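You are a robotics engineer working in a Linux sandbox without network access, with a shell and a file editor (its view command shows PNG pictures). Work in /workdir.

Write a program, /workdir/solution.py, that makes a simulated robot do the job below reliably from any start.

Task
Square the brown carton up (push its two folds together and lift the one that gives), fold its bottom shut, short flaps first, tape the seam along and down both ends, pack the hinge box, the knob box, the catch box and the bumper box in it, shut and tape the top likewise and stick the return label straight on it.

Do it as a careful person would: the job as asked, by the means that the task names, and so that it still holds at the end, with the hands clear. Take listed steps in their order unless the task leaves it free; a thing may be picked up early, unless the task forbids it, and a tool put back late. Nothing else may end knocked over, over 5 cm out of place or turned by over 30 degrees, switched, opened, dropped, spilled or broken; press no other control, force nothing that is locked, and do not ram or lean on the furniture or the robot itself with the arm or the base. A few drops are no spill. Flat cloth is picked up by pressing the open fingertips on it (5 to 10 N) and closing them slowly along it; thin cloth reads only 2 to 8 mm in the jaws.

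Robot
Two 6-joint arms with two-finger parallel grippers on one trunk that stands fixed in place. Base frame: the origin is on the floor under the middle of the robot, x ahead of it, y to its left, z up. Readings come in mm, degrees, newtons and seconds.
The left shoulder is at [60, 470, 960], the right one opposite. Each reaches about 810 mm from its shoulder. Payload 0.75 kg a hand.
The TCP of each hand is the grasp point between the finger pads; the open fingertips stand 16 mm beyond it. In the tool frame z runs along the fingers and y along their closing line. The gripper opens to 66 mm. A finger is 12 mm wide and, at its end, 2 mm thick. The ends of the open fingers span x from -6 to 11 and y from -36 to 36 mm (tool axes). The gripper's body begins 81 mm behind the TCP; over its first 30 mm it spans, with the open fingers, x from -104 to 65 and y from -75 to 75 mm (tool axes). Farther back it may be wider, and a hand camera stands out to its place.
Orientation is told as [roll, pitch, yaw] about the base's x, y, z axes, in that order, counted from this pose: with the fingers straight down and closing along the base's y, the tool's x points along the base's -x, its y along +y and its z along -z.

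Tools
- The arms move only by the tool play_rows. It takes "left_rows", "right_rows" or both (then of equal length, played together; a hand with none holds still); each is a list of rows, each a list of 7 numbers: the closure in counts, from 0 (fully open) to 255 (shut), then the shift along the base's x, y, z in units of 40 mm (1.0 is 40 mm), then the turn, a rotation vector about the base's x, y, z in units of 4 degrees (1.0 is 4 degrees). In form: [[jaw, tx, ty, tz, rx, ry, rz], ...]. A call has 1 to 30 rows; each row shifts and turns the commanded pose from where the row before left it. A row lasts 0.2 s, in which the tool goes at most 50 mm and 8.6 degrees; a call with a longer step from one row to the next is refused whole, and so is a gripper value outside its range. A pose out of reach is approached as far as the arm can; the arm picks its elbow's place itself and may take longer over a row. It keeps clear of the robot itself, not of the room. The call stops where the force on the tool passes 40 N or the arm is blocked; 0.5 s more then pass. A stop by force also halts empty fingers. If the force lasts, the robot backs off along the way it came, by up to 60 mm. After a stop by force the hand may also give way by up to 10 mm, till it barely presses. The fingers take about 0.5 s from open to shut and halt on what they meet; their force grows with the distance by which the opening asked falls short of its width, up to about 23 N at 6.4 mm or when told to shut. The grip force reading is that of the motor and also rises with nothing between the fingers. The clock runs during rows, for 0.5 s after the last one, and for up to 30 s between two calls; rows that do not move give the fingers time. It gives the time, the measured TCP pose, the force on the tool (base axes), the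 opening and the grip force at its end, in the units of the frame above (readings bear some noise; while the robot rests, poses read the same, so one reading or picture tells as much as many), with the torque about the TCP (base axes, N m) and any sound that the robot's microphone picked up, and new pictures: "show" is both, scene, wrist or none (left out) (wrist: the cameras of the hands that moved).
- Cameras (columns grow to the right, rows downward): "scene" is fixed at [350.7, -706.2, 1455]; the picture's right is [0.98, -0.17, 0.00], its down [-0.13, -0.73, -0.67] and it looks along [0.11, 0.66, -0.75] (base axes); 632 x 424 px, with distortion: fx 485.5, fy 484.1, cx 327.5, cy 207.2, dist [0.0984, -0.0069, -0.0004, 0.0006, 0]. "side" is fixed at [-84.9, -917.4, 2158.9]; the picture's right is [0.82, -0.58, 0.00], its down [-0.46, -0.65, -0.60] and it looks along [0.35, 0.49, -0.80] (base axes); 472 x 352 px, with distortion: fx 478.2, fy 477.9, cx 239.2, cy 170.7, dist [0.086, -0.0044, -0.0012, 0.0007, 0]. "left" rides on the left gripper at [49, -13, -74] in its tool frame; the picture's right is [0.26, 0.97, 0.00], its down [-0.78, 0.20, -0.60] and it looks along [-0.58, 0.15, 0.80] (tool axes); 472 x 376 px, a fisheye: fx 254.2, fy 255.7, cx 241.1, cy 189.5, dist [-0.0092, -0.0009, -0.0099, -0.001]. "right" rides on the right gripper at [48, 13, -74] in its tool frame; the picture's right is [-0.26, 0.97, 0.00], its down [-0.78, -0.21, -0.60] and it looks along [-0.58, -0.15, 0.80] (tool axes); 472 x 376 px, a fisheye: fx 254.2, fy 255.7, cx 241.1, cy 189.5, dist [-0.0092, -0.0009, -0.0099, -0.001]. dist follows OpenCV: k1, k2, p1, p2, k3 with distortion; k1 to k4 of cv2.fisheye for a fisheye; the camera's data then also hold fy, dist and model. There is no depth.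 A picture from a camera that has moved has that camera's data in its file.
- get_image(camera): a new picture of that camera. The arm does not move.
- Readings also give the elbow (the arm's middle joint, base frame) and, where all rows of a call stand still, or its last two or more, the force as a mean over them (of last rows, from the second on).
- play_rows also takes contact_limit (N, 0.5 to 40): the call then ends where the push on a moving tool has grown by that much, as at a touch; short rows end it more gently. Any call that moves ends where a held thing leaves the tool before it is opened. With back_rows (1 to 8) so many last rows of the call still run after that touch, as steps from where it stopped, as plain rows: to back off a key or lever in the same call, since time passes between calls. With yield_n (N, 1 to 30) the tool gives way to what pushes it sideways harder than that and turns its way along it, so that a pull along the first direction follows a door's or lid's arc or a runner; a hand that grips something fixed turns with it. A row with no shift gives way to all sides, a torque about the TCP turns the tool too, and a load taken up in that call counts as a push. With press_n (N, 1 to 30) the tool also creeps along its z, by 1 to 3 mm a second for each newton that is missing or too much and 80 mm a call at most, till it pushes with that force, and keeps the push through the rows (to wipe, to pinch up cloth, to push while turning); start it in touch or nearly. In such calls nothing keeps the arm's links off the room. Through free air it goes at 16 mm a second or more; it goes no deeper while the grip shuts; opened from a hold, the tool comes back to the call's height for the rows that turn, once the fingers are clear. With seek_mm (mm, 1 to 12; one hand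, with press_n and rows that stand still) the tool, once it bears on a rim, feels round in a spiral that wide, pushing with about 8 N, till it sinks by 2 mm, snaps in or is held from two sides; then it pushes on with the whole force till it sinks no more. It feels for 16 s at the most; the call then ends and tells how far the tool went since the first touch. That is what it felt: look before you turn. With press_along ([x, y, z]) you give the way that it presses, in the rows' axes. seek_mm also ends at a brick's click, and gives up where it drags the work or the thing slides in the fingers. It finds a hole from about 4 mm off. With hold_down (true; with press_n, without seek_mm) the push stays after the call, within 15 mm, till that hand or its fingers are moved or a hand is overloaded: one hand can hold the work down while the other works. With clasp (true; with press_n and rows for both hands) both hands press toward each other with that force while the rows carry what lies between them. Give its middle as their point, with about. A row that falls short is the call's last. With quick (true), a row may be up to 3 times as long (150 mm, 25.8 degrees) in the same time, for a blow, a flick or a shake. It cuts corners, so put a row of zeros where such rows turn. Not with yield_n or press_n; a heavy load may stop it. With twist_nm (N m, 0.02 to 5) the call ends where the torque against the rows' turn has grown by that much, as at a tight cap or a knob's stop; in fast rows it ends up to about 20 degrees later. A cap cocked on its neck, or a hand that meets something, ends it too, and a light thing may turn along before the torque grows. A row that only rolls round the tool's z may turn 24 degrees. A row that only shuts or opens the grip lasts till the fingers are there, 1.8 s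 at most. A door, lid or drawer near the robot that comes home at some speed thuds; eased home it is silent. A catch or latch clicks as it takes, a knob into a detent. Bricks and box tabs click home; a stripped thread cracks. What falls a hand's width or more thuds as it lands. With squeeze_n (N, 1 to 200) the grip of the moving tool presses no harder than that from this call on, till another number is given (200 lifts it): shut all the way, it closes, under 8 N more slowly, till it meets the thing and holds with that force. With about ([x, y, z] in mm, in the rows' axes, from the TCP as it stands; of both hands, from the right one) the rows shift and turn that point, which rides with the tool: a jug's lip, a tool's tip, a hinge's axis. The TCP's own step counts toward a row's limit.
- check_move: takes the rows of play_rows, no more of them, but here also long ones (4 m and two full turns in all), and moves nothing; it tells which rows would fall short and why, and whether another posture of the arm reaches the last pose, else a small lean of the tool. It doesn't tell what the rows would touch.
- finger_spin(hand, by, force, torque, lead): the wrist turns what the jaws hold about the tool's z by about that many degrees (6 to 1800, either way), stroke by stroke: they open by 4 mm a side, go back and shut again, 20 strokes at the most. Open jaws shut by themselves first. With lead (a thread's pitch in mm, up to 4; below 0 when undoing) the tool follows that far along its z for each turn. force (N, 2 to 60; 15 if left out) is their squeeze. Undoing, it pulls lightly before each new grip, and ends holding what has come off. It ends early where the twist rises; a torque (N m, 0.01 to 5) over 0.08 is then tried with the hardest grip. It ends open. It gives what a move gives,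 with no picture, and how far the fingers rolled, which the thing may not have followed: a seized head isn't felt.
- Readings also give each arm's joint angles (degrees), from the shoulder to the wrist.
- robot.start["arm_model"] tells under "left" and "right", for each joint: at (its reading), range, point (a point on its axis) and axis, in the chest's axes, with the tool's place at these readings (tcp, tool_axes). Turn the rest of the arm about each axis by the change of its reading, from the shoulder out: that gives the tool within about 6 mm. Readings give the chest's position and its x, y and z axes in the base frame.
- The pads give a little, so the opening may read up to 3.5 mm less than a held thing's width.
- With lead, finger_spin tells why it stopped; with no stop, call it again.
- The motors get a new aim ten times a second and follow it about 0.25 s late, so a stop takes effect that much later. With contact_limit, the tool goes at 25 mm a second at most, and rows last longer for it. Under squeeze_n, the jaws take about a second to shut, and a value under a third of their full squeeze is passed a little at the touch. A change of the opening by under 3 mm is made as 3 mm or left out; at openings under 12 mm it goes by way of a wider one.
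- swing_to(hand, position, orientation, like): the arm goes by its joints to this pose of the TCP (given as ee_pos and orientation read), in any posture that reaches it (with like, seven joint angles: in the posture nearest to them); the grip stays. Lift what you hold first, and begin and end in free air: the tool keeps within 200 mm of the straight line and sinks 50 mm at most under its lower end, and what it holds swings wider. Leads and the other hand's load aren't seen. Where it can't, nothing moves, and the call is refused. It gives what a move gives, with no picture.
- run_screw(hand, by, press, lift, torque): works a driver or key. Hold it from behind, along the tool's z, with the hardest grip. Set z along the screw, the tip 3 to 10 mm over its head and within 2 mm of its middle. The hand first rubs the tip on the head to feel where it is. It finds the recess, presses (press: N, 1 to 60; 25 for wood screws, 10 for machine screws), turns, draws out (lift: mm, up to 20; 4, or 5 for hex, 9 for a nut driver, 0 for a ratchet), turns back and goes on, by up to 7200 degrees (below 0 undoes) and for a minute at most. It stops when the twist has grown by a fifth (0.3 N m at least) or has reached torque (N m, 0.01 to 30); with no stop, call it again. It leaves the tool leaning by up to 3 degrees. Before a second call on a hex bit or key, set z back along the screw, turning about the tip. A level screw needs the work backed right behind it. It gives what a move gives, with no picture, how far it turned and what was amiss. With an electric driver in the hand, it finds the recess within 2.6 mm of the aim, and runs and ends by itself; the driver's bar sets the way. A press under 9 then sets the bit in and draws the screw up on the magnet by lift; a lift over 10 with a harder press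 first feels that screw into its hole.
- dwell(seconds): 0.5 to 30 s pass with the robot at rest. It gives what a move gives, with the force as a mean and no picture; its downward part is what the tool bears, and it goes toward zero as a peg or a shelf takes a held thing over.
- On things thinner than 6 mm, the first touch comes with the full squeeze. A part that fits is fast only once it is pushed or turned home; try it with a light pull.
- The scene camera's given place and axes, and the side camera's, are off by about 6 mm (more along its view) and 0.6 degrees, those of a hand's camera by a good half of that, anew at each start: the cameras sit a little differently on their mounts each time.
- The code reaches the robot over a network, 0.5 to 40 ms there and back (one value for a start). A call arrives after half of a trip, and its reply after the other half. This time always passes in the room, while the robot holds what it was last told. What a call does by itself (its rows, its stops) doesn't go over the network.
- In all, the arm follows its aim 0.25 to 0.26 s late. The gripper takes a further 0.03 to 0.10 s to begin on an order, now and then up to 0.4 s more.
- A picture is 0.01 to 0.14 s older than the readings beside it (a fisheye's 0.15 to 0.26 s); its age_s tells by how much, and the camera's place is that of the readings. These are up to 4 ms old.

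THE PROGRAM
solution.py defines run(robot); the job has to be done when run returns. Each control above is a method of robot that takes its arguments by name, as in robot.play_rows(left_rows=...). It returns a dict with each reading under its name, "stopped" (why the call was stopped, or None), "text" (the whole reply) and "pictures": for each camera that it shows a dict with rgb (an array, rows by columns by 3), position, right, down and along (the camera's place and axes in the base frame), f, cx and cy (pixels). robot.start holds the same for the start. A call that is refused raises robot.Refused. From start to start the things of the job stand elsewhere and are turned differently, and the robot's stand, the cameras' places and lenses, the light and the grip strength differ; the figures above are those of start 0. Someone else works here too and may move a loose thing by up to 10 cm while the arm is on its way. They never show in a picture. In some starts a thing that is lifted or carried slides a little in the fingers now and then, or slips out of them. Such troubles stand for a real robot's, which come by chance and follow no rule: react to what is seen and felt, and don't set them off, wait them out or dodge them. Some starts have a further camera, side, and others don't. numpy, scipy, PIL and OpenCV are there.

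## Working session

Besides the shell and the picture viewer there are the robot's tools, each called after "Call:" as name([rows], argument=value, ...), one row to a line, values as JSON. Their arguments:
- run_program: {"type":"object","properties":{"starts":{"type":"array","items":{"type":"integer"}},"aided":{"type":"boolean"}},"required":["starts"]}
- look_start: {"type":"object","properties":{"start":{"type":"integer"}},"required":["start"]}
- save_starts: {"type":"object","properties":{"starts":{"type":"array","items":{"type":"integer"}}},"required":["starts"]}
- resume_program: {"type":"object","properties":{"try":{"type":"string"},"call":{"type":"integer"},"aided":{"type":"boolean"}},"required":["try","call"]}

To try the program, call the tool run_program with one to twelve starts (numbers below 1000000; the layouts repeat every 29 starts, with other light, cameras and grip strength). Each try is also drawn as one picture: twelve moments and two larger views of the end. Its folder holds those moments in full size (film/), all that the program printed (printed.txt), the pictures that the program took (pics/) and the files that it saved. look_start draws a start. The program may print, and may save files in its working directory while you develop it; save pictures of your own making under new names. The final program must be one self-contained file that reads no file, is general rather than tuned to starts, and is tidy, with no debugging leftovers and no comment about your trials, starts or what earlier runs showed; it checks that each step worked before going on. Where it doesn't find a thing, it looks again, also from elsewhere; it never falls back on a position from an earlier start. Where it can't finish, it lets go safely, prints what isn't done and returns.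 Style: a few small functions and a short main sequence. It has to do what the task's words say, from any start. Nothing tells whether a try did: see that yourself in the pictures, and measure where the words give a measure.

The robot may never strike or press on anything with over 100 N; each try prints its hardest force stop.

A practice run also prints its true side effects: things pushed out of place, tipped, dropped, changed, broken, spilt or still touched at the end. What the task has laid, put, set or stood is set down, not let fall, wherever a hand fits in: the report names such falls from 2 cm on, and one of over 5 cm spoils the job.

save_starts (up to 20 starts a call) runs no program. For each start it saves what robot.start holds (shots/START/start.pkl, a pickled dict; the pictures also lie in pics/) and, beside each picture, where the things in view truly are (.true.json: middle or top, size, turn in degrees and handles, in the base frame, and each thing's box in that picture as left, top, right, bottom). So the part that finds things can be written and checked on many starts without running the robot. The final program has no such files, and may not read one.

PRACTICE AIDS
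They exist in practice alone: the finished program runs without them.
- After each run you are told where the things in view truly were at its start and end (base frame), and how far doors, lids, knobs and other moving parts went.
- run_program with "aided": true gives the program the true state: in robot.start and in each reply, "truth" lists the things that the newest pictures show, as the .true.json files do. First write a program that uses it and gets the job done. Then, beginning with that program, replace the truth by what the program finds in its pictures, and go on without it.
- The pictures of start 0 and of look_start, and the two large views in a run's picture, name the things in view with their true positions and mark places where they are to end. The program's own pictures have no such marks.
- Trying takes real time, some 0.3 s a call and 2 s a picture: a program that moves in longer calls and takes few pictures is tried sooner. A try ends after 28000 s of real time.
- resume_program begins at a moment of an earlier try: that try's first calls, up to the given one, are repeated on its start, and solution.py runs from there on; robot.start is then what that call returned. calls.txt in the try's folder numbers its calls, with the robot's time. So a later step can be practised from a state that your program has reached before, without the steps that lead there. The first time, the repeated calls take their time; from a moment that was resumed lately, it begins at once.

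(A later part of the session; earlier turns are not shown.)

```bash
cd /workdir && cat e/full.py d/dev.py d/hooks.py; grep -n "tell\|say(\|gun_look\|inbox\|fm(\|state" s/*.py
```

```text
def run(robot):
    job, steps = begin(robot), list(STEPS)[FIRST:]
    try:
        while steps:
            say('==', list(STEPS).index(steps[0]), steps[0]); mark(job, 'step')
            STEPS[steps[0]](job)
            del steps[0]
        job.park(*job.hands); mark(job, 'done')
        print("The carton is packed, taped and labelled.")
    except Failed as trouble:
        withdraw(job)
        print(f"Gave up because {trouble}. Not done: {', '.join(steps)}.")
FIRST = 0; GUN[0] = 1; cv2.setNumThreads(1)


# ================================================================ dev only
import builtins, json, pickle, io, base64, zlib, time, sys
np.set_printoptions(precision=0, suppress=True, linewidth=200)
def say(*a):
    with open('log.txt', 'a') as f: builtins.print(*a, file=f)
print = lambda *a: (say(*a), builtins.print(*a))
def fm(v, d=0): return ','.join(f'{x:.{d}f}' for x in v)
CALLS, NOW, KNOWN, LAST, RESUME = [0], {}, {}, {}, None
def take_truth(r):
    if 'truth' in r:
        NOW.clear(); NOW.update({t['name'].replace('brown carton ', ''): t for t in r['truth']}); KNOWN.update(NOW)
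class Spy:
    def __init__(s, robot): s._r = robot; s.start = robot.start; s.Refused = robot.Refused; take_truth(robot.start)
    def __getattr__(s, n):
        f = getattr(s._r, n)
        def g(**k):
            r = f(**k); CALLS[0] += 1; take_truth(r); LAST.update(r)
            fr = sys._getframe(1); where = []
            while fr and len(where) < 3:
                c = fr.f_code
                if c.co_filename == g.__code__.co_filename and c.co_name not in ('move', 'look', '<listcomp>', 'w', 'fly', 'shift', 'grip', 'wait', '<lambda>', '_checked', 'settle'): where.append(f'{c.co_name}:{fr.f_lineno - c.co_firstlineno}')
                fr = fr.f_back
            if r.get('stopped'): say(f'  #{CALLS[0]} STOP', where[:2], str(r['stopped'])[:130])
            extra = {key: str(r[key])[:200] for key in r if not key.startswith(('left_', 'right_', 'chest', 'left joints', 'right joints', 'stop')) and key not in ('taken', 'text', 'time_s', 'truth', 'pictures')}
            if extra and set(extra) != {'heard'} or extra and extra['heard'].replace('rip', '').strip(', '): say(f'  #{CALLS[0]}', where[0], extra)
            if 'out of reach' in r.get('text', '') and n == 'play_rows': say('  REACH', where[:2], r['left_joint angles'], r['right_joint angles'])
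            rig = LAST.get('rig')
            with open('truth.jsonl', 'a') as fh:
                fh.write(json.dumps({'call': CALLS[0], 'fn': n, 'where': where, 'cam': k.get('camera'), 'hands': [a[0] for a in k if a.endswith('_rows')], 'stopped': r.get('stopped'), 'heard': r.get('heard'), 'truth': r.get('truth'),
                    **({'cal': rig.calibration.errors[:2, 6:].tolist(), 'target': [h.target[0].tolist() for h in rig.hands]} if rig else {}),
                    **{a: r[a] for a in r if a.endswith(('ee_pos', 'orientation', 'angles', 'force', 'width', 'torque', 'time_s'))}}) + '\n')
            return r
        return g
class Pk(pickle.Pickler):
    def persistent_id(s, o):
        if isinstance(o, Spy): return 'robot'
        if isinstance(o, type) and globals().get(o.__name__) is o and o.__module__ == Frame.__module__: return o.__name__
def dumps(o):
    b = io.BytesIO(); Pk(b, 4).dump(o); return zlib.compress(b.getvalue(), 1)
def loads(b, robot=None):
    u = type('U', (pickle.Unpickler,), {'persistent_load': lambda s, n: robot if n == 'robot' else globals()[n]})
    return u(io.BytesIO(zlib.decompress(b))).load()
View.__getstate__ = lambda s: {k: v for k, v in s.__dict__.items() if k != 'rgb'}
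View.__setstate__ = lambda s, d: (s.__dict__.update(d), setattr(s, 'rgb', np.float32(d['data']['rgb'])))[0]
def mark(rig, tag):
    first, rig.first = rig.first, []
    open(f'ck_{CALLS[0]}.bin', 'wb').write(dumps((rig, CALLS[0], KNOWN))); rig.first = first
    say(f'[{tag}] #{CALLS[0]} t={LAST.get("time_s", 0):.0f}', state())
def state(T=None):
    T = NOW if T is None else T; s = ''
    for n in sorted(T):
        t = T[n]
        if 'now' in t and abs(t['now']) > 1.5 and n != 'back wall' and not (n == 'right wall' and 'left wall' in T): s += ' ' + ''.join(w[0] for w in n.replace('back', 'K').split()) + f"={t['now']:.0f}"
    for n in ('brown carton', 'inside'):
        if n in T: t = T[n]; s += f" {n[-6:]}:{fm(t.get('centre', t.get('top')))} y{t['yaw']:.0f}" + (f" t{t['tilt']}" if t.get('tilt') else '')
    return s
def begin(robot):
    spy = Spy(robot)
    if RESUME:
        rig, CALLS[0], known = loads(base64.b64decode(RESUME), spy); KNOWN.update({**known, **NOW})
    else: rig = globals().get('Job', Rig)(spy)
    LAST['rig'] = rig
    return rig
def watch(*names):
    for name in names:
        def wrapper(f, name=name):
            def w(rig, *a, **k):
                try: return f(rig, *a, **k)
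                except Failed as e: say('  FAILED', name, e); raise
                finally: mark(rig, name + ''.join(' ' + x for x in a if isinstance(x, str)))
            return w
        if name in globals(): globals()[name] = wrapper(globals()[name])
def _flat():
    t = KNOWN['back wall']; u = unit(np.cross(UP, t['axis'])); u *= -np.sign(u[1]); c = vec(*t['centre']) - 75 * u
    return vec(*c[:2], bearing(u))
def _obj(n):
    t = KNOWN.get(n); return t and vec(*t.get('centre', t.get('top'))[:2], t['yaw'])
FINDS, FITS = [0], []
_find = find
def find(*a, **k):
    f = _find(*a, **k); LAST['fit'] = f; FITS.append(f)
    return f
def hook_find(name, truth):
    if name not in globals(): return
    f = globals()[name]
    def w(*a, **k):
        FITS.clear(); FINDS[0] += 1; blob = dumps((name, a, k, NOW)); r = f(*a, **k); fit = LAST['fit']
        open(f'find_{CALLS[0]}_{FINDS[0]}.bin', 'wb').write(blob)
        try: t = truth(*a)
        except Exception: t = None
        F = r[0] if isinstance(r, tuple) else r
        fit = max(FITS, key=lambda f: f.score)
        d = None if t is None or F is None else F.pose - t
        if d is not None: d[2] = wrap(d[2], 0, 180)
        if F is None or d is None or name not in QUIET or abs(d).max() > 15 or fit.share < (0.5 if name == 'find_feeder' else 0.8):
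            say(f'  #{CALLS[0]}_{FINDS[0]}', name[5:], a[0] if isinstance(a[0], str) else '', F and fm(F.pose), 'err', d is not None and fm(d), '%.2f/%d' % (fit.share, fit.agreed), fm(fit.values[3:]))
        return r
    globals()[name] = w
QUIET = {'find_box', 'find_gun', 'find_flat', 'find_feeder', 'find_lying', 'find_upright'}
hook_find('find_flat', lambda *a: _flat())
hook_find('find_box', lambda n, *a: _obj(n + ' box'))
hook_find('find_gun', lambda *a: _obj('blue tape gun'))
hook_find('find_feeder', lambda *a: Frame(*_obj('return label')).moved(0, 15).pose)
def tell(job, tag, F=None, hands='lr'):
    if not DETAIL[0]: return
    s = f'   {tag} #{CALLS[0]}'
    for h in job.hands:
        if h.name[0] in hands:
            o = (lambda p: F.of(p)) if F else (lambda p: p); z = o(np.zeros(3))
            s += f' {h.name[0]}: tip {fm(o(h.tip()))} e {fm(o(h.pose[0] - h.aim[0]) - z)} F {fm(o(h.force) - z)} w{h.width:.0f} |'
    say(s, state())
def boxes(tag=''):
    say('   ', tag, *[f"{n[0]}:{fm(t['centre'])} y{t['yaw']:.0f}" + (f" t{t['tilt']}" if t['tilt'] else '') for n in BOXES for t in [NOW.get(n + ' box')] if t])
_pick = pick_box
def pick_box(job, hand, name, *a):
    r = _pick(job, hand, name, *a); t = NOW.get(name + ' box')
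    say(f'  #{CALLS[0]} pick', hand.name[0], name, r, 'w%.1f' % hand.width, t and ('in tool', fm((vec(*t['centre']) - hand.pose[0]) @ hand.pose[1]), 't', t['tilt'])); return r
watch('survey', 'carry', 'draw_nearer', 'make_room')
def _lying(*a):
    t = KNOWN['brown carton']; return vec(*t['centre'][:2], t['yaw'])
hook_find('find_lying', _lying)
watch('bring_round', 'square', 'stand_up')
def _upright(*a):
    T = NOW
    for p, q in (('left wall', 'right wall'),):
        if p in T and q in T:
            p, q = vec(*T[p]['centre']), vec(*T[q]['centre']); return vec(*((p + q) / 2)[:2], bearing(q - p))
    t = KNOWN['inside']; return vec(*t['top'][:2], t['yaw'])
hook_find('find_upright', _upright)
watch('fold_short_flaps', 'fold_long_flaps')
from scipy.spatial import cKDTree
def _arm(name, p, R, jaw=0):
    q = joints(name, p, R); e = SHOULDER[name] + 305.9 * (sin(q[1] + 11.3) * heading(q[0]) + cos(q[1] + 11.3) * UP); w = p - 200 * R[:, 2]
    fore = np.array([w + k * (e - w) + 28 * d for k in np.linspace(0, 1, 10) for d in np.r_[np.eye(3), -np.eye(3)]])
    return np.vstack([p + np.vstack([BODY, FINGERS - np.sign(FINGERS[:, 1:2]) * vec(0, 33 * jaw / 255, 0)]) @ R.T, fore])
_move = Rig.move
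def _checked(job, paths, *a, **k):
    P = {h: paths.get(h, (*h.aim, h.jaw)) for h in job.hands}; P = {h: [w] if isinstance(w, tuple) else w for h, w in P.items()}; least = (99, 0); sl = (99, 0, 0)
    for i in range(max(map(len, P.values()))):
        W = {h: (*w[min(i, len(w) - 1)], h.jaw)[:3] for h, w in P.items()}
        A, B = (_arm(h.name, *W[h]) for h in job.hands); least = min(least, (int(cKDTree(A).query(B)[0].min()), i))
        sl = min(sl, *((int(slack(h.name, *W[h])), h.name[0], i) for h in paths))
    if least[0] < 18 or sl[0] < 1: say(f'  #{CALLS[0] + 1} !! hands', least, 'slack', sl)
    return _move(job, paths, *a, **k)
Rig.move = _checked
from scipy.optimize import least_squares
def gun_true(job):
    g = NOW.get('blue tape gun')
    if not g: return None
    c, h = vec(*g['centre']), vec(*g['handles'][0]); y = job.right.pose[1][:, 1] * LAST.get('gy', -1)
    def res(r):
        G = Rotation.from_rotvec(r).as_matrix(); ext = np.abs(G[2]) @ vec(307, 125, 58)
        return np.r_[G @ vec(-93.5, -17.5, 0) - (h - c), 10 * (G[:, 1] - y), np.degrees(np.arccos(G[2, 2])) - g['tilt'], 0.5 * (ext - (g['foot_top_z'][1] - g['foot_top_z'][0]))]
    x = unit(c - h); y0 = unit(y - (y @ x) * x)
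    G = Rotation.from_rotvec(least_squares(res, Rotation.from_matrix(np.column_stack([x, y0, np.cross(x, y0)]) @ turn(UP, -10.6)).as_rotvec()).x).as_matrix()
    return c + G @ vec(141.5, -51, 0), G
def gun_tell(job, tag=''):
    LAST['gy'] = np.sign(tool(0, 0)[:, 1] @ vec(0, 1, 0)); g = gun_true(job); F = job.carton
    if not g: return say('   ', tag, 'no gun')
    try: T = _upright(); T = Frame(*T[:2], wrap(T[2], -45, 180))
    except Exception: T = F
    B = np.array([T.u, T.v, UP]); x, z = B @ g[1][:, 0], B @ g[1][:, 2]; p, R = job.right.pose
    say(f'   {tag} #{CALLS[0]} tr', fm(T.of(g[0]) - F.size[2] * UP), 'p%.0f s%.0f y%.0f' % (np.degrees(np.arctan2(-x[0], -x[2])), np.degrees(np.arcsin(z[2])), np.degrees(np.arctan2(-z[0], z[1]))),
        'h', fm((g[0] - p) @ R), 'g', fm((g[0] - p) @ g[1]), 'a%.0f' % np.degrees(np.arctan2(*(g[1][:, 0] @ R)[::2])), 'F', fm(B @ job.right.force), 'w%.0f' % job.right.width)
watch('take_gun', 'put_gun')
DETAIL, GUN = [0], [0]
def gun_look(job, tag):
    if DETAIL[0] or GUN[0]: job.look('right'); gun_tell(job, tag)
watch('lay_tape')
watch('lay_down')
watch('open_wide', 'pack_box')
def inbox(job, name, tag):
    if not DETAIL[0]: return
    job.look('right'); F = job.carton
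    try: T = _upright(); T = Frame(*T[:2], wrap(T[2], -45, 180))
    except Exception: T = F
    h = job.right
    say(f'   {tag} #{CALLS[0]} tip', fm(F.of(h.tip())), 'e', fm(F.of(h.pose[0]) - F.of(h.aim[0])), 'w%.0f' % h.width, 'dF', fm(F.of(T.c)[:2]), '%.0f' % (T.yaw - F.yaw),
        *[f"{n[0]}:{fm(T.of(vec(*t['centre'])) - BOXES[n][2] / 2 * UP)} y{wrap(t['yaw'] - T.yaw - 90, 0, 180):.0f}" + (f" t{t['tilt']}" if t['tilt'] else '') for n in BOXES for t in [NOW.get(n + ' box')] if t and abs(T.of(vec(*t['centre']))[:2]).max() < 115],
        *[f"{n[0]}={t['now']:.0f}" for n, t in NOW.items() if 'top flap' in n and abs(t['now']) > 3])
watch('lay_label', 'take_label')
def label_tell(job, tag, F, cams=('left', 'right')):
    if not DETAIL[0] and not GUN[0]: return
    job.look(*cams[:1]); t = NOW.get('return label')
    if cams[1:]: job.look(*cams[1:]); t = NOW.get('return label') or t
    h = job.left
    say(f'   {tag} #{CALLS[0]} tip', fm(F.of(h.tip())), 'e', fm(F.of(h.pose[0]) - F.of(h.aim[0])), 'w%.1f' % h.width, 'F', fm(F.of(h.force + F.c)),
        t and ('label', fm(F.of(vec(*t['centre']))), 'y%.0f t%s' % (t['yaw'] - F.yaw, t.get('tilt')), t.get('size'), t.get('foot_top_z')))
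s/5boxes.py:73:    say('   there', name, (seen > 0).sum(), (seen < 0).sum())
s/6carton.py:88:    tell(job, 'lev', F)
s/6carton.py:90:    tell(job, 'in', F, 'l')
s/6carton.py:92:    tell(job, 'pressed %.1f' % (left.tip()[2] - TABLE - heights[left]), F, 'l')
s/6carton.py:96:    tell(job, '25', F)
s/6carton.py:102:    tell(job, '135', F)
s/6carton.py:105:    tell(job, 'off', F)
s/7flaps.py:16:def find_upright(views, near, top, *states):
s/7flaps.py:17:    """The standing carton, whose upper flaps are about as in one of the states."""
s/7flaps.py:18:    fit = max((find(upright_carton, CARD, (*near.pose, 0, top, *state), views, 130, range(-40, 41, 10), (4, 1, 10, 10, 10, 10), tries=1)
s/7flaps.py:19:               for state in states), key=lambda fit: fit.score)
s/7flaps.py:42:def see_upright(job, top, *states):
s/7flaps.py:44:        found = find_upright(view_carton(job, top + 76), job.carton, top, *states)
s/7flaps.py:84:    tell(job, 'pinched', job.carton, 'r')
s/7flaps.py:109:    tell(job, 'clasped', F)
s/7flaps.py:112:        tell(job, 'carried', F)
s/7flaps.py:127:def line_up(job, top, *states):
s/7flaps.py:130:        F, z = see_upright(job, top, *states), top - 15
s/7flaps.py:156:    tell(job, 'over', F)
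s/7flaps.py:161:    tell(job, 'held', F)
s/7flaps.py:188:        say('   stiff', hand.name[0], extra, fm(F.of(hand.tip())), fm(F.of(F.c + hand.force)), state())
s/7flaps.py:212:    tell(job, 'held', F)
s/7flaps.py:219:    states = [(0, far, left, right) for far in fars for left in (0, 90) for right in (0, 90)] + [AJAR, SHUT_TOP, (0, 53, 90, 90), (53, 0, 90, 90)]
s/7flaps.py:221:        flaps = line_up(job, top, *states).flaps
s/8pack.py:20:    tell(job, 'pinched', F)
s/8pack.py:23:    tell(job, 'out', F)
s/8pack.py:66:    inbox(job, name, 'pushed')
s/8pack.py:78:    say('   packed', name, *[f"{n[0]}:{4 * (sample(views[0].shows(BOX_PAINTS[n][:1]), pixels) > 0).sum()}" for n in BOXES])
s/8pack.py:94:    inbox(job, name, 'over')
s/8pack.py:98:    inbox(job, name, 'in')
s/8pack.py:100:    inbox(job, name, 'down')
s/8pack.py:103:    inbox(job, name, 'free')
s/8tape.py:31:    say('   held', fm(fit.values, 1), '%.2f/%d' % (fit.share, fit.agreed), fm(job.held[0] @ job.held[1]), 'a%.0f' % np.degrees(np.arctan2(*job.held[1][::2, 0])))
s/8tape.py:79:    """Moves the roller through the points, and tells whether tape was heard to unroll. Halfway down a wall it may part."""
s/8tape.py:81:    gun_look(job, fm(points[-1]) + " " + heard.replace(", ", "") + " rd " + fm(roller(job)))
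s/8tape.py:207:    say('   tape', ' | '.join(fm(100 * m) for m in (seam, *legs)))
s/8xlabel.py:25:    label_tell(job, 'shut', job.feeder)
s/8xlabel.py:28:    label_tell(job, 'off', job.feeder)
s/8xlabel.py:41:    label_tell(job, 'down', F)
s/8xlabel.py:46:    label_tell(job, 'back', F)
s/8xlabel.py:48:    label_tell(job, 'wiped', F)
s/8xlabel.py:61:    say('   label', fm(F.of(vec(*fit.values[:2], 0))[:2]), '%.1f %.2f/%d' % (fit.values[2] - F.yaw - 90, fit.share, fit.agreed))
```

```bash
cd /workdir && cat s/1geo.py s/2see.py
```

```text
"""Erects, packs, tapes and labels the carton. Millimetres, degrees and newtons, in the base frame."""
import re
from contextlib import suppress

import cv2
import numpy as np
from scipy.linalg import block_diag
from scipy.spatial.transform import Rotation

TABLE = 740.0
UP = np.array([0.0, 0.0, 1.0])
SHOULDER = {"left": np.array([60.0, 470.0, 960.0]), "right": np.array([60.0, -470.0, 960.0])}
STIFFNESS = np.array([78.0, 250, 227, 38, 70, 10])  # N m per radian, from the waist to the wrist
TIP = 16.0
RIM, FLAP = 103, 74  # the height of the carton's walls, and what its open flaps add
OPEN, SHUT = 0, 255
BOXES = {"catch": (70, 44, 28), "bumper": (60, 40, 24), "hinge": (92, 50, 30), "knob": (78, 52, 40)}
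BOX_PAINTS = {"catch": ("red", "white"), "bumper": ("yellow", "grass", "white"), "hinge": ("blue", "white"), "knob": ("green", "white")}
FOOTPRINT = np.array([(s, w, 0) for s in np.linspace(-0.5, 0.5, 7) for w in np.linspace(-0.5, 0.5, 5)])


class Failed(Exception):
    pass


# ---------------------------------------------------------------- geometry

def vec(*v):
    return np.array(v, float)


def unit(v):
    return np.asarray(v, float) / np.linalg.norm(v)


def sin(deg):
    return np.sin(np.radians(deg))


def cos(deg):
    return np.cos(np.radians(deg))


def heading(deg):
    return vec(cos(deg), sin(deg), 0)


def bearing(v):
    return float(np.degrees(np.arctan2(v[1], v[0])))


def wrap(deg, about=0.0, period=360.0):
    return (deg - about + period / 2) % period - period / 2 + about


def spun(degrees):
    return cv2.Rodrigues(np.radians(degrees))[0]


def turn(axis, deg):
    return spun(unit(axis) * deg)


def rotvec(R):
    return Rotation.from_matrix(R).as_rotvec(degrees=True)


def tool(azimuth, tilt, roll=0.0):
    """Tool axes: the fingers lean from straight down by tilt towards azimuth, then roll about themselves."""
    return turn(UP, azimuth) @ turn((0, 1, 0), -tilt) @ np.diag([-1.0, 1, -1]) @ turn(UP, roll)


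def at_tip(point, R, *jaw, aside=0.0):
    """The way point that puts the fingertips at a point; with aside, the upper fingertip that far from the middle (lower, if negative)."""
    return (point - TIP * R[:, 2] - np.sign(R[2, 1]) * aside * R[:, 1], R, *jaw)


def jaw_for(width):
    return int(round(SHUT * (1 - width / 66)))


class Frame:
    """A place on the table, and the size of what stands there. Its coordinates are s along u, w along v and z above the table."""

    def __init__(self, x, y, yaw, size=(0, 0, 0)):
        self.c, self.yaw, self.u, self.v = vec(x, y, TABLE), yaw, heading(yaw), heading(yaw + 90)
        self.pose, self.size = vec(x, y, yaw), vec(*size)

    def at(self, s, w, z):
        return self.c + s * self.u + w * self.v + z * UP

    def of(self, p):
        return (p - self.c) @ np.array([self.u, self.v, UP]).T

    def moved(self, s, w, size=None):
        return Frame(*self.at(s, w, 0)[:2], self.yaw, self.size if size is None else size)

    def towards(self, other, share):
        return Frame(*(self.pose + share * (other.pose - self.pose)), self.size)

    def footprint(self):
        return self.c + FOOTPRINT * self.size @ np.array([self.u, self.v, UP])


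def clearance(points, things):
    """How far the points keep from the nearest of some things; negative inside one."""
    gaps = [(abs(F.of(points)) - F.size * (0.5, 0.5, 1)).max(1).min() for F in things]
    return min(gaps, default=99)


def gap(F, things):
    return min(clearance(F.footprint(), things), *(clearance(thing.footprint(), [F]) for thing in things))


# ---------------------------------------------------------------- the arm

def joints(side, p, R):
    """Waist, shoulder, elbow, forearm roll, wrist bend and wrist roll for a TCP pose; the arm is straight if it is too far."""
    w = p - 200 * R[:, 2] - SHOULDER[side]
    d = np.clip(np.linalg.norm(w), 60, 605.8)
    upper = np.degrees(np.arctan2(np.hypot(w[0], w[1]), w[2]) - np.arccos((305.9 ** 2 + d * d - 300 ** 2) / (2 * 305.9 * d)))
    fore = upper + 180 - np.degrees(np.arccos((305.9 ** 2 + 300 ** 2 - d * d) / (2 * 305.9 * 300)))
    M = tool(bearing(w), 180 - fore).T @ R
    return vec(bearing(w), upper - 11.3, fore - upper + 11.3, bearing(M[:, 2]), bearing((M[2, 2], np.hypot(*M[:2, 2]))), bearing((-M[2, 0], M[2, 1])))


def posed(side, q):
    """The TCP pose for these joint angles."""
    out, upper, fore = heading(q[0]), q[1] + 11.3, q[1] + q[2]
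    wrist = SHOULDER[side] + 305.9 * (sin(upper) * out + cos(upper) * UP) + 300 * (sin(fore) * out + cos(fore) * UP)
    R = tool(q[0], 180 - fore) @ turn(UP, q[3]) @ turn((0, 1, 0), q[4]) @ turn(UP, q[5])
    return wrist + 200 * R[:, 2], R


def nudged(side, p, R, change):
    """The pose after the joints have turned a little."""
    q = joints(side, p, R)
    after, R = posed(side, q + change)
    return p + after - posed(side, q)[0], R


def pushing(side, pose, force, torque=None):
    """The way point at which the soft joints, held at the pose, exert a force and a torque about the TCP (or else at the fingertips)."""
    p, R = pose[:2]
    torque = np.cross(TIP * R[:, 2], force) if torque is None else torque
    loads = [(q - p) @ force + np.radians(rotvec(Q @ R.T)) @ torque for q, Q in (nudged(side, p, R, e) for e in np.eye(6))]
    return (*nudged(side, p, R, 3.283 * vec(*loads) / STIFFNESS), *pose[2:])


def slack(side, p, R, *_):
    """The least that a pose leaves of the joints' ranges, the arm's reach and the way to its stand; negative where it can't be had."""
    q, reach = joints(side, p, R)[1:], 604 - np.linalg.norm(p - 200 * R[:, 2] - SHOULDER[side])
    stand = (p + BODY @ R.T - (195, 1e4, 855)).max(1).min()
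    return min(*(q - (-99, -99, -168, 12, -168)), *((68, 175, 168, 122, 168) - q), reach, stand)


def ease(side, path):
    """The least slack along a path; negative where the wrist would have to flip."""
    flips = np.abs(np.diff([joints(side, *w[:2]) for w in path], axis=0)).max(initial=0) > 170
    return min(-50 if flips else 99, *(slack(side, *w) for w in path))


def lattice(x, y, z):
    return np.stack(np.meshgrid(*(np.linspace(a, b, 2 + int((b - a) / 14)) for a, b in (x, y, z))), -1).reshape(-1, 3)


# Points of the hand behind its fingers, in tool axes: finger roots, rail, both cameras and wrist.
BODY = np.vstack([lattice((-37, 20), (-60, 60), (-75, -52)), lattice((-22, 22), (-75, 75), (-100, -75)), lattice((45, 65), (-26, 26), (-92, -72)),
                  lattice((-104, -55), (-21, 21), (-125, -80)), lattice((-28, 28), (-35, 35), (-215, -100))])
FINGERS = np.array([(x, side * (33 + thick * share), z) for z, thick in ((16, 2), (4, 7), (-8, 13), (-20, 18), (-35, 25))
                    for x in (-7, 11) for side in (-1, 1) for share in (0, 1)], float)
HAND = np.vstack([BODY, FINGERS])


def above(p, R, floor):
    """The pose, raised if need be till all of the hand is that high above the table."""
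    return p + max(0, TABLE + floor - p[2] - (HAND @ R[2]).min()) * UP, R


def within_reach(side, p, R):
    """The pose, drawn towards the shoulder if it would stretch the arm."""
    w = p - 200 * R[:, 2] - SHOULDER[side]
    excess = np.hypot(*w[:2]) - np.sqrt(max(598 ** 2 - w[2] ** 2, 0))
    return p - max(excess, 0) * heading(bearing(w)), R


def cloud(p, R, *_):
    return p + HAND @ R.T


# ---------------------------------------------------------------- pictures

# Each paint's typical log(red / green) and log(blue / green), once the picture is balanced on the table's colour.
PAINTS = {"table": [(-.29, 0), (-.21, -.01)], "dark": [(0, 0), (-.06, .08), (.05, -.09)], "card": [(.19, -.28), (.26, -.41)],
          "orange": [(.4, -.53), (.42, -.8)], "yellow": [(.21, -.95), (.18, -.68)], "red": [(.7, -.08)], "blue": [(-.4, .42), (-.22, .3)],
          "green": [(-.47, -.35), (-.28, -.2)], "grass": [(0, -.33), (-.03, -.6), (-.04, -.82), (.08, -.48)], "white": []}
CARD = ("card", "orange")
CAMERAS = ("left", "right", "scene", "side")


class Calibration:
    """For each camera, the error of its mounting (shift, turn) and the zero errors of the six joints that carry it."""

    def __init__(self):
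        self.errors, self.balance = np.zeros((4, 12)), {}
        on_hand, fixed = [2.5] * 3 + [0.3] * 3 + [1, 0.8, 1, 2.5, 2, 2.5], [5] * 3 + [0.5] * 3 + [1] * 6
        self.trust = np.diag(vec(*on_hand * 2, *fixed * 2) ** -2)

    def of(self, camera):
        return self.errors[CAMERAS.index(camera)]


def paint_map(rgb, camera, balances):
    """The index of each pixel's paint."""
    level = np.log(cv2.GaussianBlur(rgb, (0, 0), 0.7) + 4)
    tone = np.dstack([level[..., 0] - level[..., 1], level[..., 2] - level[..., 1], level.mean(-1)])
    lit = tone[tone[..., 2] > 3.8]
    if camera not in balances:  # the table is the least red of the large areas
        balances[camera] = np.median(lit[lit[:, 0] < np.percentile(lit[:, 0], 9)], axis=0)
    table = lit[(abs(lit - balances[camera]) < (0.12, 0.16, 9)).all(1)]
    if len(table) > 6000:
        balances[camera] = np.median(table, axis=0)
    tone -= balances[camera] + (0.29, 0, 0)
    kinds, samples = zip(*[(i, s) for i, paint in enumerate(PAINTS.values()) for s in paint])
    paint = np.uint8(kinds)[np.argmin([(tone[..., 0] - a) ** 2 + (tone[..., 1] - b) ** 2 for a, b in samples], axis=0)]
    paint[(paint == 1) & (tone[..., 2] > 0.05)] = len(PAINTS) - 1
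    paint[rgb.max(-1) < 22] = 1
    return paint


class View:
    """A picture and its camera, which is fixed or rides on a hand whose pose was read."""

    def __init__(self, camera, data, calibration, read=None):
        self.camera, self.data, self.calibration, self.read = camera, data, calibration, read
        self.rgb = np.float32(data["rgb"])
        self.paint = paint_map(self.rgb, camera, calibration.balance)
        p, R = read or (np.zeros(3), np.eye(3))
        self.mount = (data["position"] - p) @ R, R.T @ np.column_stack([data[k] for k in ("right", "down", "along")])

    def shows(self, paints, hiding=("dark",)):
        """1 where the picture has one of the paints, 0 where something may hide them, else -1."""
        return np.float32([1 if name in paints else 0 if name in hiding else -1 for name in PAINTS])[self.paint]

    def place(self, errors=None):
        errors = self.calibration.of(self.camera) if errors is None else errors
        p, R = nudged(self.camera, *self.read, errors[6:]) if self.read else (np.zeros(3), np.eye(3))
        return p + R @ (self.mount[0] + errors[:3]), R @ self.mount[1] @ spun(errors[3:6])

    def pixels(self, points, errors=None):
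        origin, axes = self.place(errors)
        x, y, z = np.moveaxis((points - origin) @ axes, -1, 0)
        k = self.data["dist"]
        if self.data["model"] == "fisheye":
            r = np.hypot(x, y) + 1e-9
            angle = np.arctan2(r, z)
            scale = angle / r * np.polyval([*k[3::-1], 1], np.minimum(angle, 1.2) ** 2)
        else:
            z = np.maximum(z, 1)
            scale = np.polyval([k[4], k[1], k[0], 1], np.minimum((x * x + y * y) / z / z, 1.5)) / z
        return np.stack([self.data["f"] * x * scale + self.data["cx"], self.data["fy"] * y * scale + self.data["cy"]], -1)


def sample(image, pixels, smooth=cv2.INTER_NEAREST):
    return cv2.remap(image, np.float32(pixels), None, smooth)


def rim(faces, count=12):
    """Points round each four-cornered face."""
    return faces[:, :, None] + (np.arange(count) + 0.5)[:, None] / count * (np.roll(faces, -1, 1) - faces)[:, :, None]


def cover(view, pixels):
    mask = np.zeros(view.paint.shape, np.uint8)
    for face in pixels:
        cv2.fillPoly(mask, [np.int32(8 * np.clip(face.reshape(-1, 2), -3000, 3000))], 1, shift=3)
    return mask


def match(view, evidence, pixels, reach):
    """The points of a thing's outline that have an edge of the picture within reach: their numbers, normals, edge places and
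    weights. Last, how much outline lies on an edge, and how much is in plain sight."""
    mask, along = cover(view, pixels), np.gradient(pixels, axis=2).reshape(-1, 2)
    pixels, step = pixels.reshape(-1, 2), np.linalg.norm(along, axis=1)
    normal = along[:, ::-1] * (1, -1) / (step[:, None] + 1e-9)
    outward = np.diff(np.int8(sample(mask, pixels[:, None] + vec(2.5, -2.5)[:, None] * normal[:, None])))[:, 0]
    which = np.flatnonzero(outward * (pixels > 4).all(1) * (pixels < vec(*mask.shape[::-1]) - 5).all(1))
    if not len(which):
        return which, normal[which], pixels[which], step[which], np.zeros(2)
    normal, offsets = normal[which] * outward[which, None], np.arange(-reach - 4.0, reach + 5)
    lines = pixels[which, None] + offsets[:, None] * normal[:, None]
    seen = sample(evidence, lines)
    edge = cv2.filter2D(seen, -1, vec(1, 1, 1, 0, 0, 0, -1, -1, -1)[None] / 6) > 0.8
    nearest = offsets[np.argmin(np.where(edge, abs(offsets), 99), axis=1)]
    slope = np.linalg.norm(np.gradient(sample(view.rgb, lines, cv2.INTER_LINEAR), axis=1), axis=2)
    weight = slope ** 4 * edge * (abs(offsets - nearest[:, None]) < 4) + 1e-9
    shift, found, share = weight @ offsets / weight.sum(1), edge.any(1), np.minimum(step[which], 12) / 12
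    agrees = found & (abs(shift) < 2.5)
    plain = agrees | (seen[:, [reach, -reach - 1]] != 0).all(1)
    return which[found], normal[found], (pixels[which] + shift[:, None] * normal)[found], share[found], vec(share @ agrees, share @ plain)


def slopes_of(view, outlines, errors, found):
    """How far each matched point misses its edge, and how that changes with the shape's parameters and the camera's errors."""
    which, normal, edges = found[:3]
    miss = lambda points, errors: ((view.pixels(points.reshape(-1, 3)[which], errors) - edges) * normal).sum(1)
    base = miss(outlines[0], errors)
    changed = [miss(points, errors) for points in outlines[1:]] + [miss(outlines[0], errors + 0.01 * e) for e in np.eye(12)]
    return base, (np.array(changed) - base).T / 0.01


class Fit:
    """A shape's parameters, fitted to its outline in some views together with the calibration and a little play in each view."""

    def __init__(self, shape, guess, doubt, views, evidence, reaches=(30, 22, 14, 8, 5, 5)):
        self.calibration, n = views[0].calibration, len(guess)
        prior = np.r_[guess, self.calibration.errors.ravel(), np.zeros(6 * len(views))]
        trust = block_diag(np.diag((vec(*doubt) + 1e-3) ** -2), self.calibration.trust, np.diag(np.tile([1.0] * 3 + [16] * 3, len(views))))
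        spread = np.zeros((len(views), 12, len(prior)))
        for i, view in enumerate(views):
            spread[i, :, n + 12 * CAMERAS.index(view.camera):][:, :12] = np.eye(12)
            spread[i, :6, n + 48 + 6 * i:][:, :6] = np.eye(6)
        x = prior.copy()
        for reach in reaches:
            outlines = [rim(shape(*x[:n] + 0.01 * e)) for e in np.eye(n + 1, n, -1)]
            found = [match(view, seen, view.pixels(outlines[0], to @ x), reach) for view, seen, to in zip(views, evidence, spread)]
            parts = [slopes_of(view, outlines, to @ x, f) for view, to, f in zip(views, spread, found)]
            slopes = np.vstack([s @ np.vstack([np.eye(n, len(x)), to]) for (_, s), to in zip(parts, spread)])
            base, share, step = np.concatenate([b for b, _ in parts]), np.concatenate([f[3] for f in found]), np.zeros(len(x))
            for _ in range(6):
                weighted = slopes.T * share / 6 / (1 + ((base + slopes @ step) / (0.3 * reach)) ** 2) ** 2
                step = -np.linalg.solve(weighted @ slopes + trust, weighted @ base + trust @ (x - prior))
            x += step
        covariance = np.linalg.inv(weighted @ slopes + trust)
        self.values, self.doubt = x[:n], np.sqrt(np.diag(covariance))[:n]
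        self.errors, self.covariance = x[n:n + 48].reshape(4, 12), covariance[n:n + 48, n:n + 48]
        self.agreed, self.plain = sum(f[4] for f in found)
        self.score, self.share = 2 * self.agreed - self.plain, self.agreed / (self.plain + 1)

    def learn(self):
        self.calibration.errors, self.calibration.trust = self.errors, np.linalg.inv(self.covariance)


def scan(shape, guess, span, turns, views, evidence, cell=5):
    """Likely poses of a shape, best first: its shadow as cast from each camera is slid over that picture's plan of the table."""
    faces = shape(*guess)
    level, half = faces[..., 2].mean(), int(1.6 * abs(faces[..., :2] - guess[:2]).max() / cell) + 4
    steps = cell * np.arange(-(span // cell) - half, span // cell + half + 1)
    grid = np.dstack(np.broadcast_arrays(guess[0] + steps, guess[1] + steps[:, None], level))
    plans, found = [sample(seen, view.pixels(grid)) for view, seen in zip(views, evidence)], []
    for by in turns:
        pose, score = guess + by * np.eye(len(guess))[2], 0
        faces = shape(*pose)
        for view, plan in zip(views, plans):
            eye, mask = view.place()[0], np.zeros((2 * half + 1,) * 2, np.float32)
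            shadow = eye + (faces - eye) * (eye[2] - level) / np.maximum(eye[2] - faces[..., 2:], 20)
            for face in (shadow[..., :2] - guess[:2]) / cell + half:
                cv2.fillPoly(mask, [np.int32(8 * face)], 1, shift=3)
            ring = cv2.dilate(mask, np.ones((7, 7))) - mask
            score = score + cv2.matchTemplate(plan, mask - ring * np.float32(min(1, mask.sum() / (ring.sum() + 1))), cv2.TM_CCORR)
        _, best, _, place = cv2.minMaxLoc(score)
        pose[:2] += cell * (vec(*place) - span // cell)
        found.append((best, pose))
    return [pose for _, pose in sorted(found, key=lambda f: -f[0])]


def find(shape, paints, guess, views, span, turns, doubt=(), hiding=("dark",), reaches=(14, 10, 7, 5, 5), tries=2):
    """The best fit of a shape of these paints within span of the guess."""
    stressed = [view.shows(paints[:1], (*hiding, *paints)) for view in views]
    starts = scan(shape, vec(*guess), span, turns, views, [np.maximum(seen, (1 + 2 * ("white" in paints[1:])) * seen) for seen in stressed])
    evidence = [view.shows(paints, hiding) for view in views]
    fits = []
    for pose in starts[:tries]:
        fits.append(Fit(shape, pose, (30, 30, 20, *doubt), views, evidence, reaches))
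        if len(fits) > 1 and max(fit.share for fit in fits) > 0.8:
            break
    return max(fits, key=lambda fit: fit.score)


# ---------------------------------------------------------------- the things' shapes

def block(F, s, w, z):
    """The six faces of a block that spans these ranges in a frame."""
    corners = np.array([F.at(a, b, c) for a in s for b in w for c in z])
    return corners[[[0, 1, 3, 2], [4, 5, 7, 6], [0, 1, 5, 4], [2, 3, 7, 6], [0, 2, 6, 4], [1, 3, 7, 5]]]


def box_shape(length, width, height):
    return lambda x, y, yaw, z=0.0: block(Frame(x, y, yaw), (-length / 2, length / 2), (-width / 2, width / 2), (z, z + height))


def flat_carton(x, y, yaw):
    F = Frame(x, y, yaw)
    return np.concatenate([block(F, (-186, 35), (-127, 127), (0, 4)), block(F, (35, 186), (-123, 123), (2, 6)),
                           block(F, (-186, -35), (-123, 123), (6, 10)), block(F, (-35, 186), (-127, 127), (9, 12.5))])


def lying_carton(x, y, yaw, angle, end):
    """The carton on its front wall, with its short walls raised by an angle and its far end at w = end."""
    F = Frame(x, y, yaw)
    ring = [(-113 + 226 * i + 155 * k * cos(angle), 157 * k * sin(angle)) for i, k in ((0, 0), (1, 0), (1, 1), (0, 1))]
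    walls = [[F.at(s, w, z) for (s, z), w in ((a, end), (b, end), (b, -126), (a, -126))] for a, b in zip(ring, ring[1:] + ring[:1])]
    return np.array(walls + [[F.at(s, end, z) for s, z in ring]] * int(end < 100))


def upright_carton(x, y, yaw, skew, top, near, far, left, right):
    """The carton with the rim of its walls at the height top, and its four upper flaps folded in by these angles."""
    F = Frame(x, y, yaw)
    F.v = heading(yaw + 90 + skew)
    faces = [*block(F, (-113.5, 113.5), (-78.5, 78.5), (0, top))]
    for side, angle, short in ((-1, near, left), (1, far, right)):
        w, z = side * (77.5 - 76 * sin(angle)), top + 1 + 76 * cos(angle)
        faces.append([F.at(-110, side * 77.5, top), F.at(110, side * 77.5, top), F.at(110, w, z), F.at(-110, w, z)])
        s, z = side * (112.5 - 76 * sin(short)), top - 3 + 76 * cos(short)
        faces.append([F.at(side * 112.5, -74, top - 3), F.at(side * 112.5, 74, top - 3), F.at(s, 74, z), F.at(s, -74, z)])
    return np.array(faces)


def label_shape(z):
    return lambda x, y, yaw: block(Frame(x, y, yaw), (-38, 38), (-57, 57), (z, z))[5:]


# The tape gun's blue handle and hub, from the middle of its roller, in the axes that it has lying on the table.
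SECTION = [(25.8, -15), (40.8, -15), (44.3, -11.5), (44.3, 11.5), (40.8, 15), (25.8, 15), (22.3, 11.5), (22.3, -11.5)]
HANDLE = np.array([[(x0, *a), (x0, *b), (x1, *b), (x1, *a)] for a, b in zip(SECTION, SECTION[1:] + SECTION[:1])
                   for x0, x1 in ((-296.5, -240), (-240, -166.5))])
HUB = np.array([[(38 * cos(a + b) - 107, 38 * sin(a + b) + 59.5, 24) for b in (0, 30, 180, 210)] for a in range(0, 180, 30)])


def lying_gun(side):
    """The gun with its roll up (side 1) or, after a fall, down (side -1)."""
    parts = (np.vstack([HANDLE, HUB * (1, 1, side)]) + (141.5, -51, 1)) * (1, side, side) @ turn((0, 1, 0), 5 * min(side, 0)).T
    return lambda x, y, yaw: Frame(x, y, yaw).at(0, 0, 28 + side) + parts @ turn(UP, yaw).T
```

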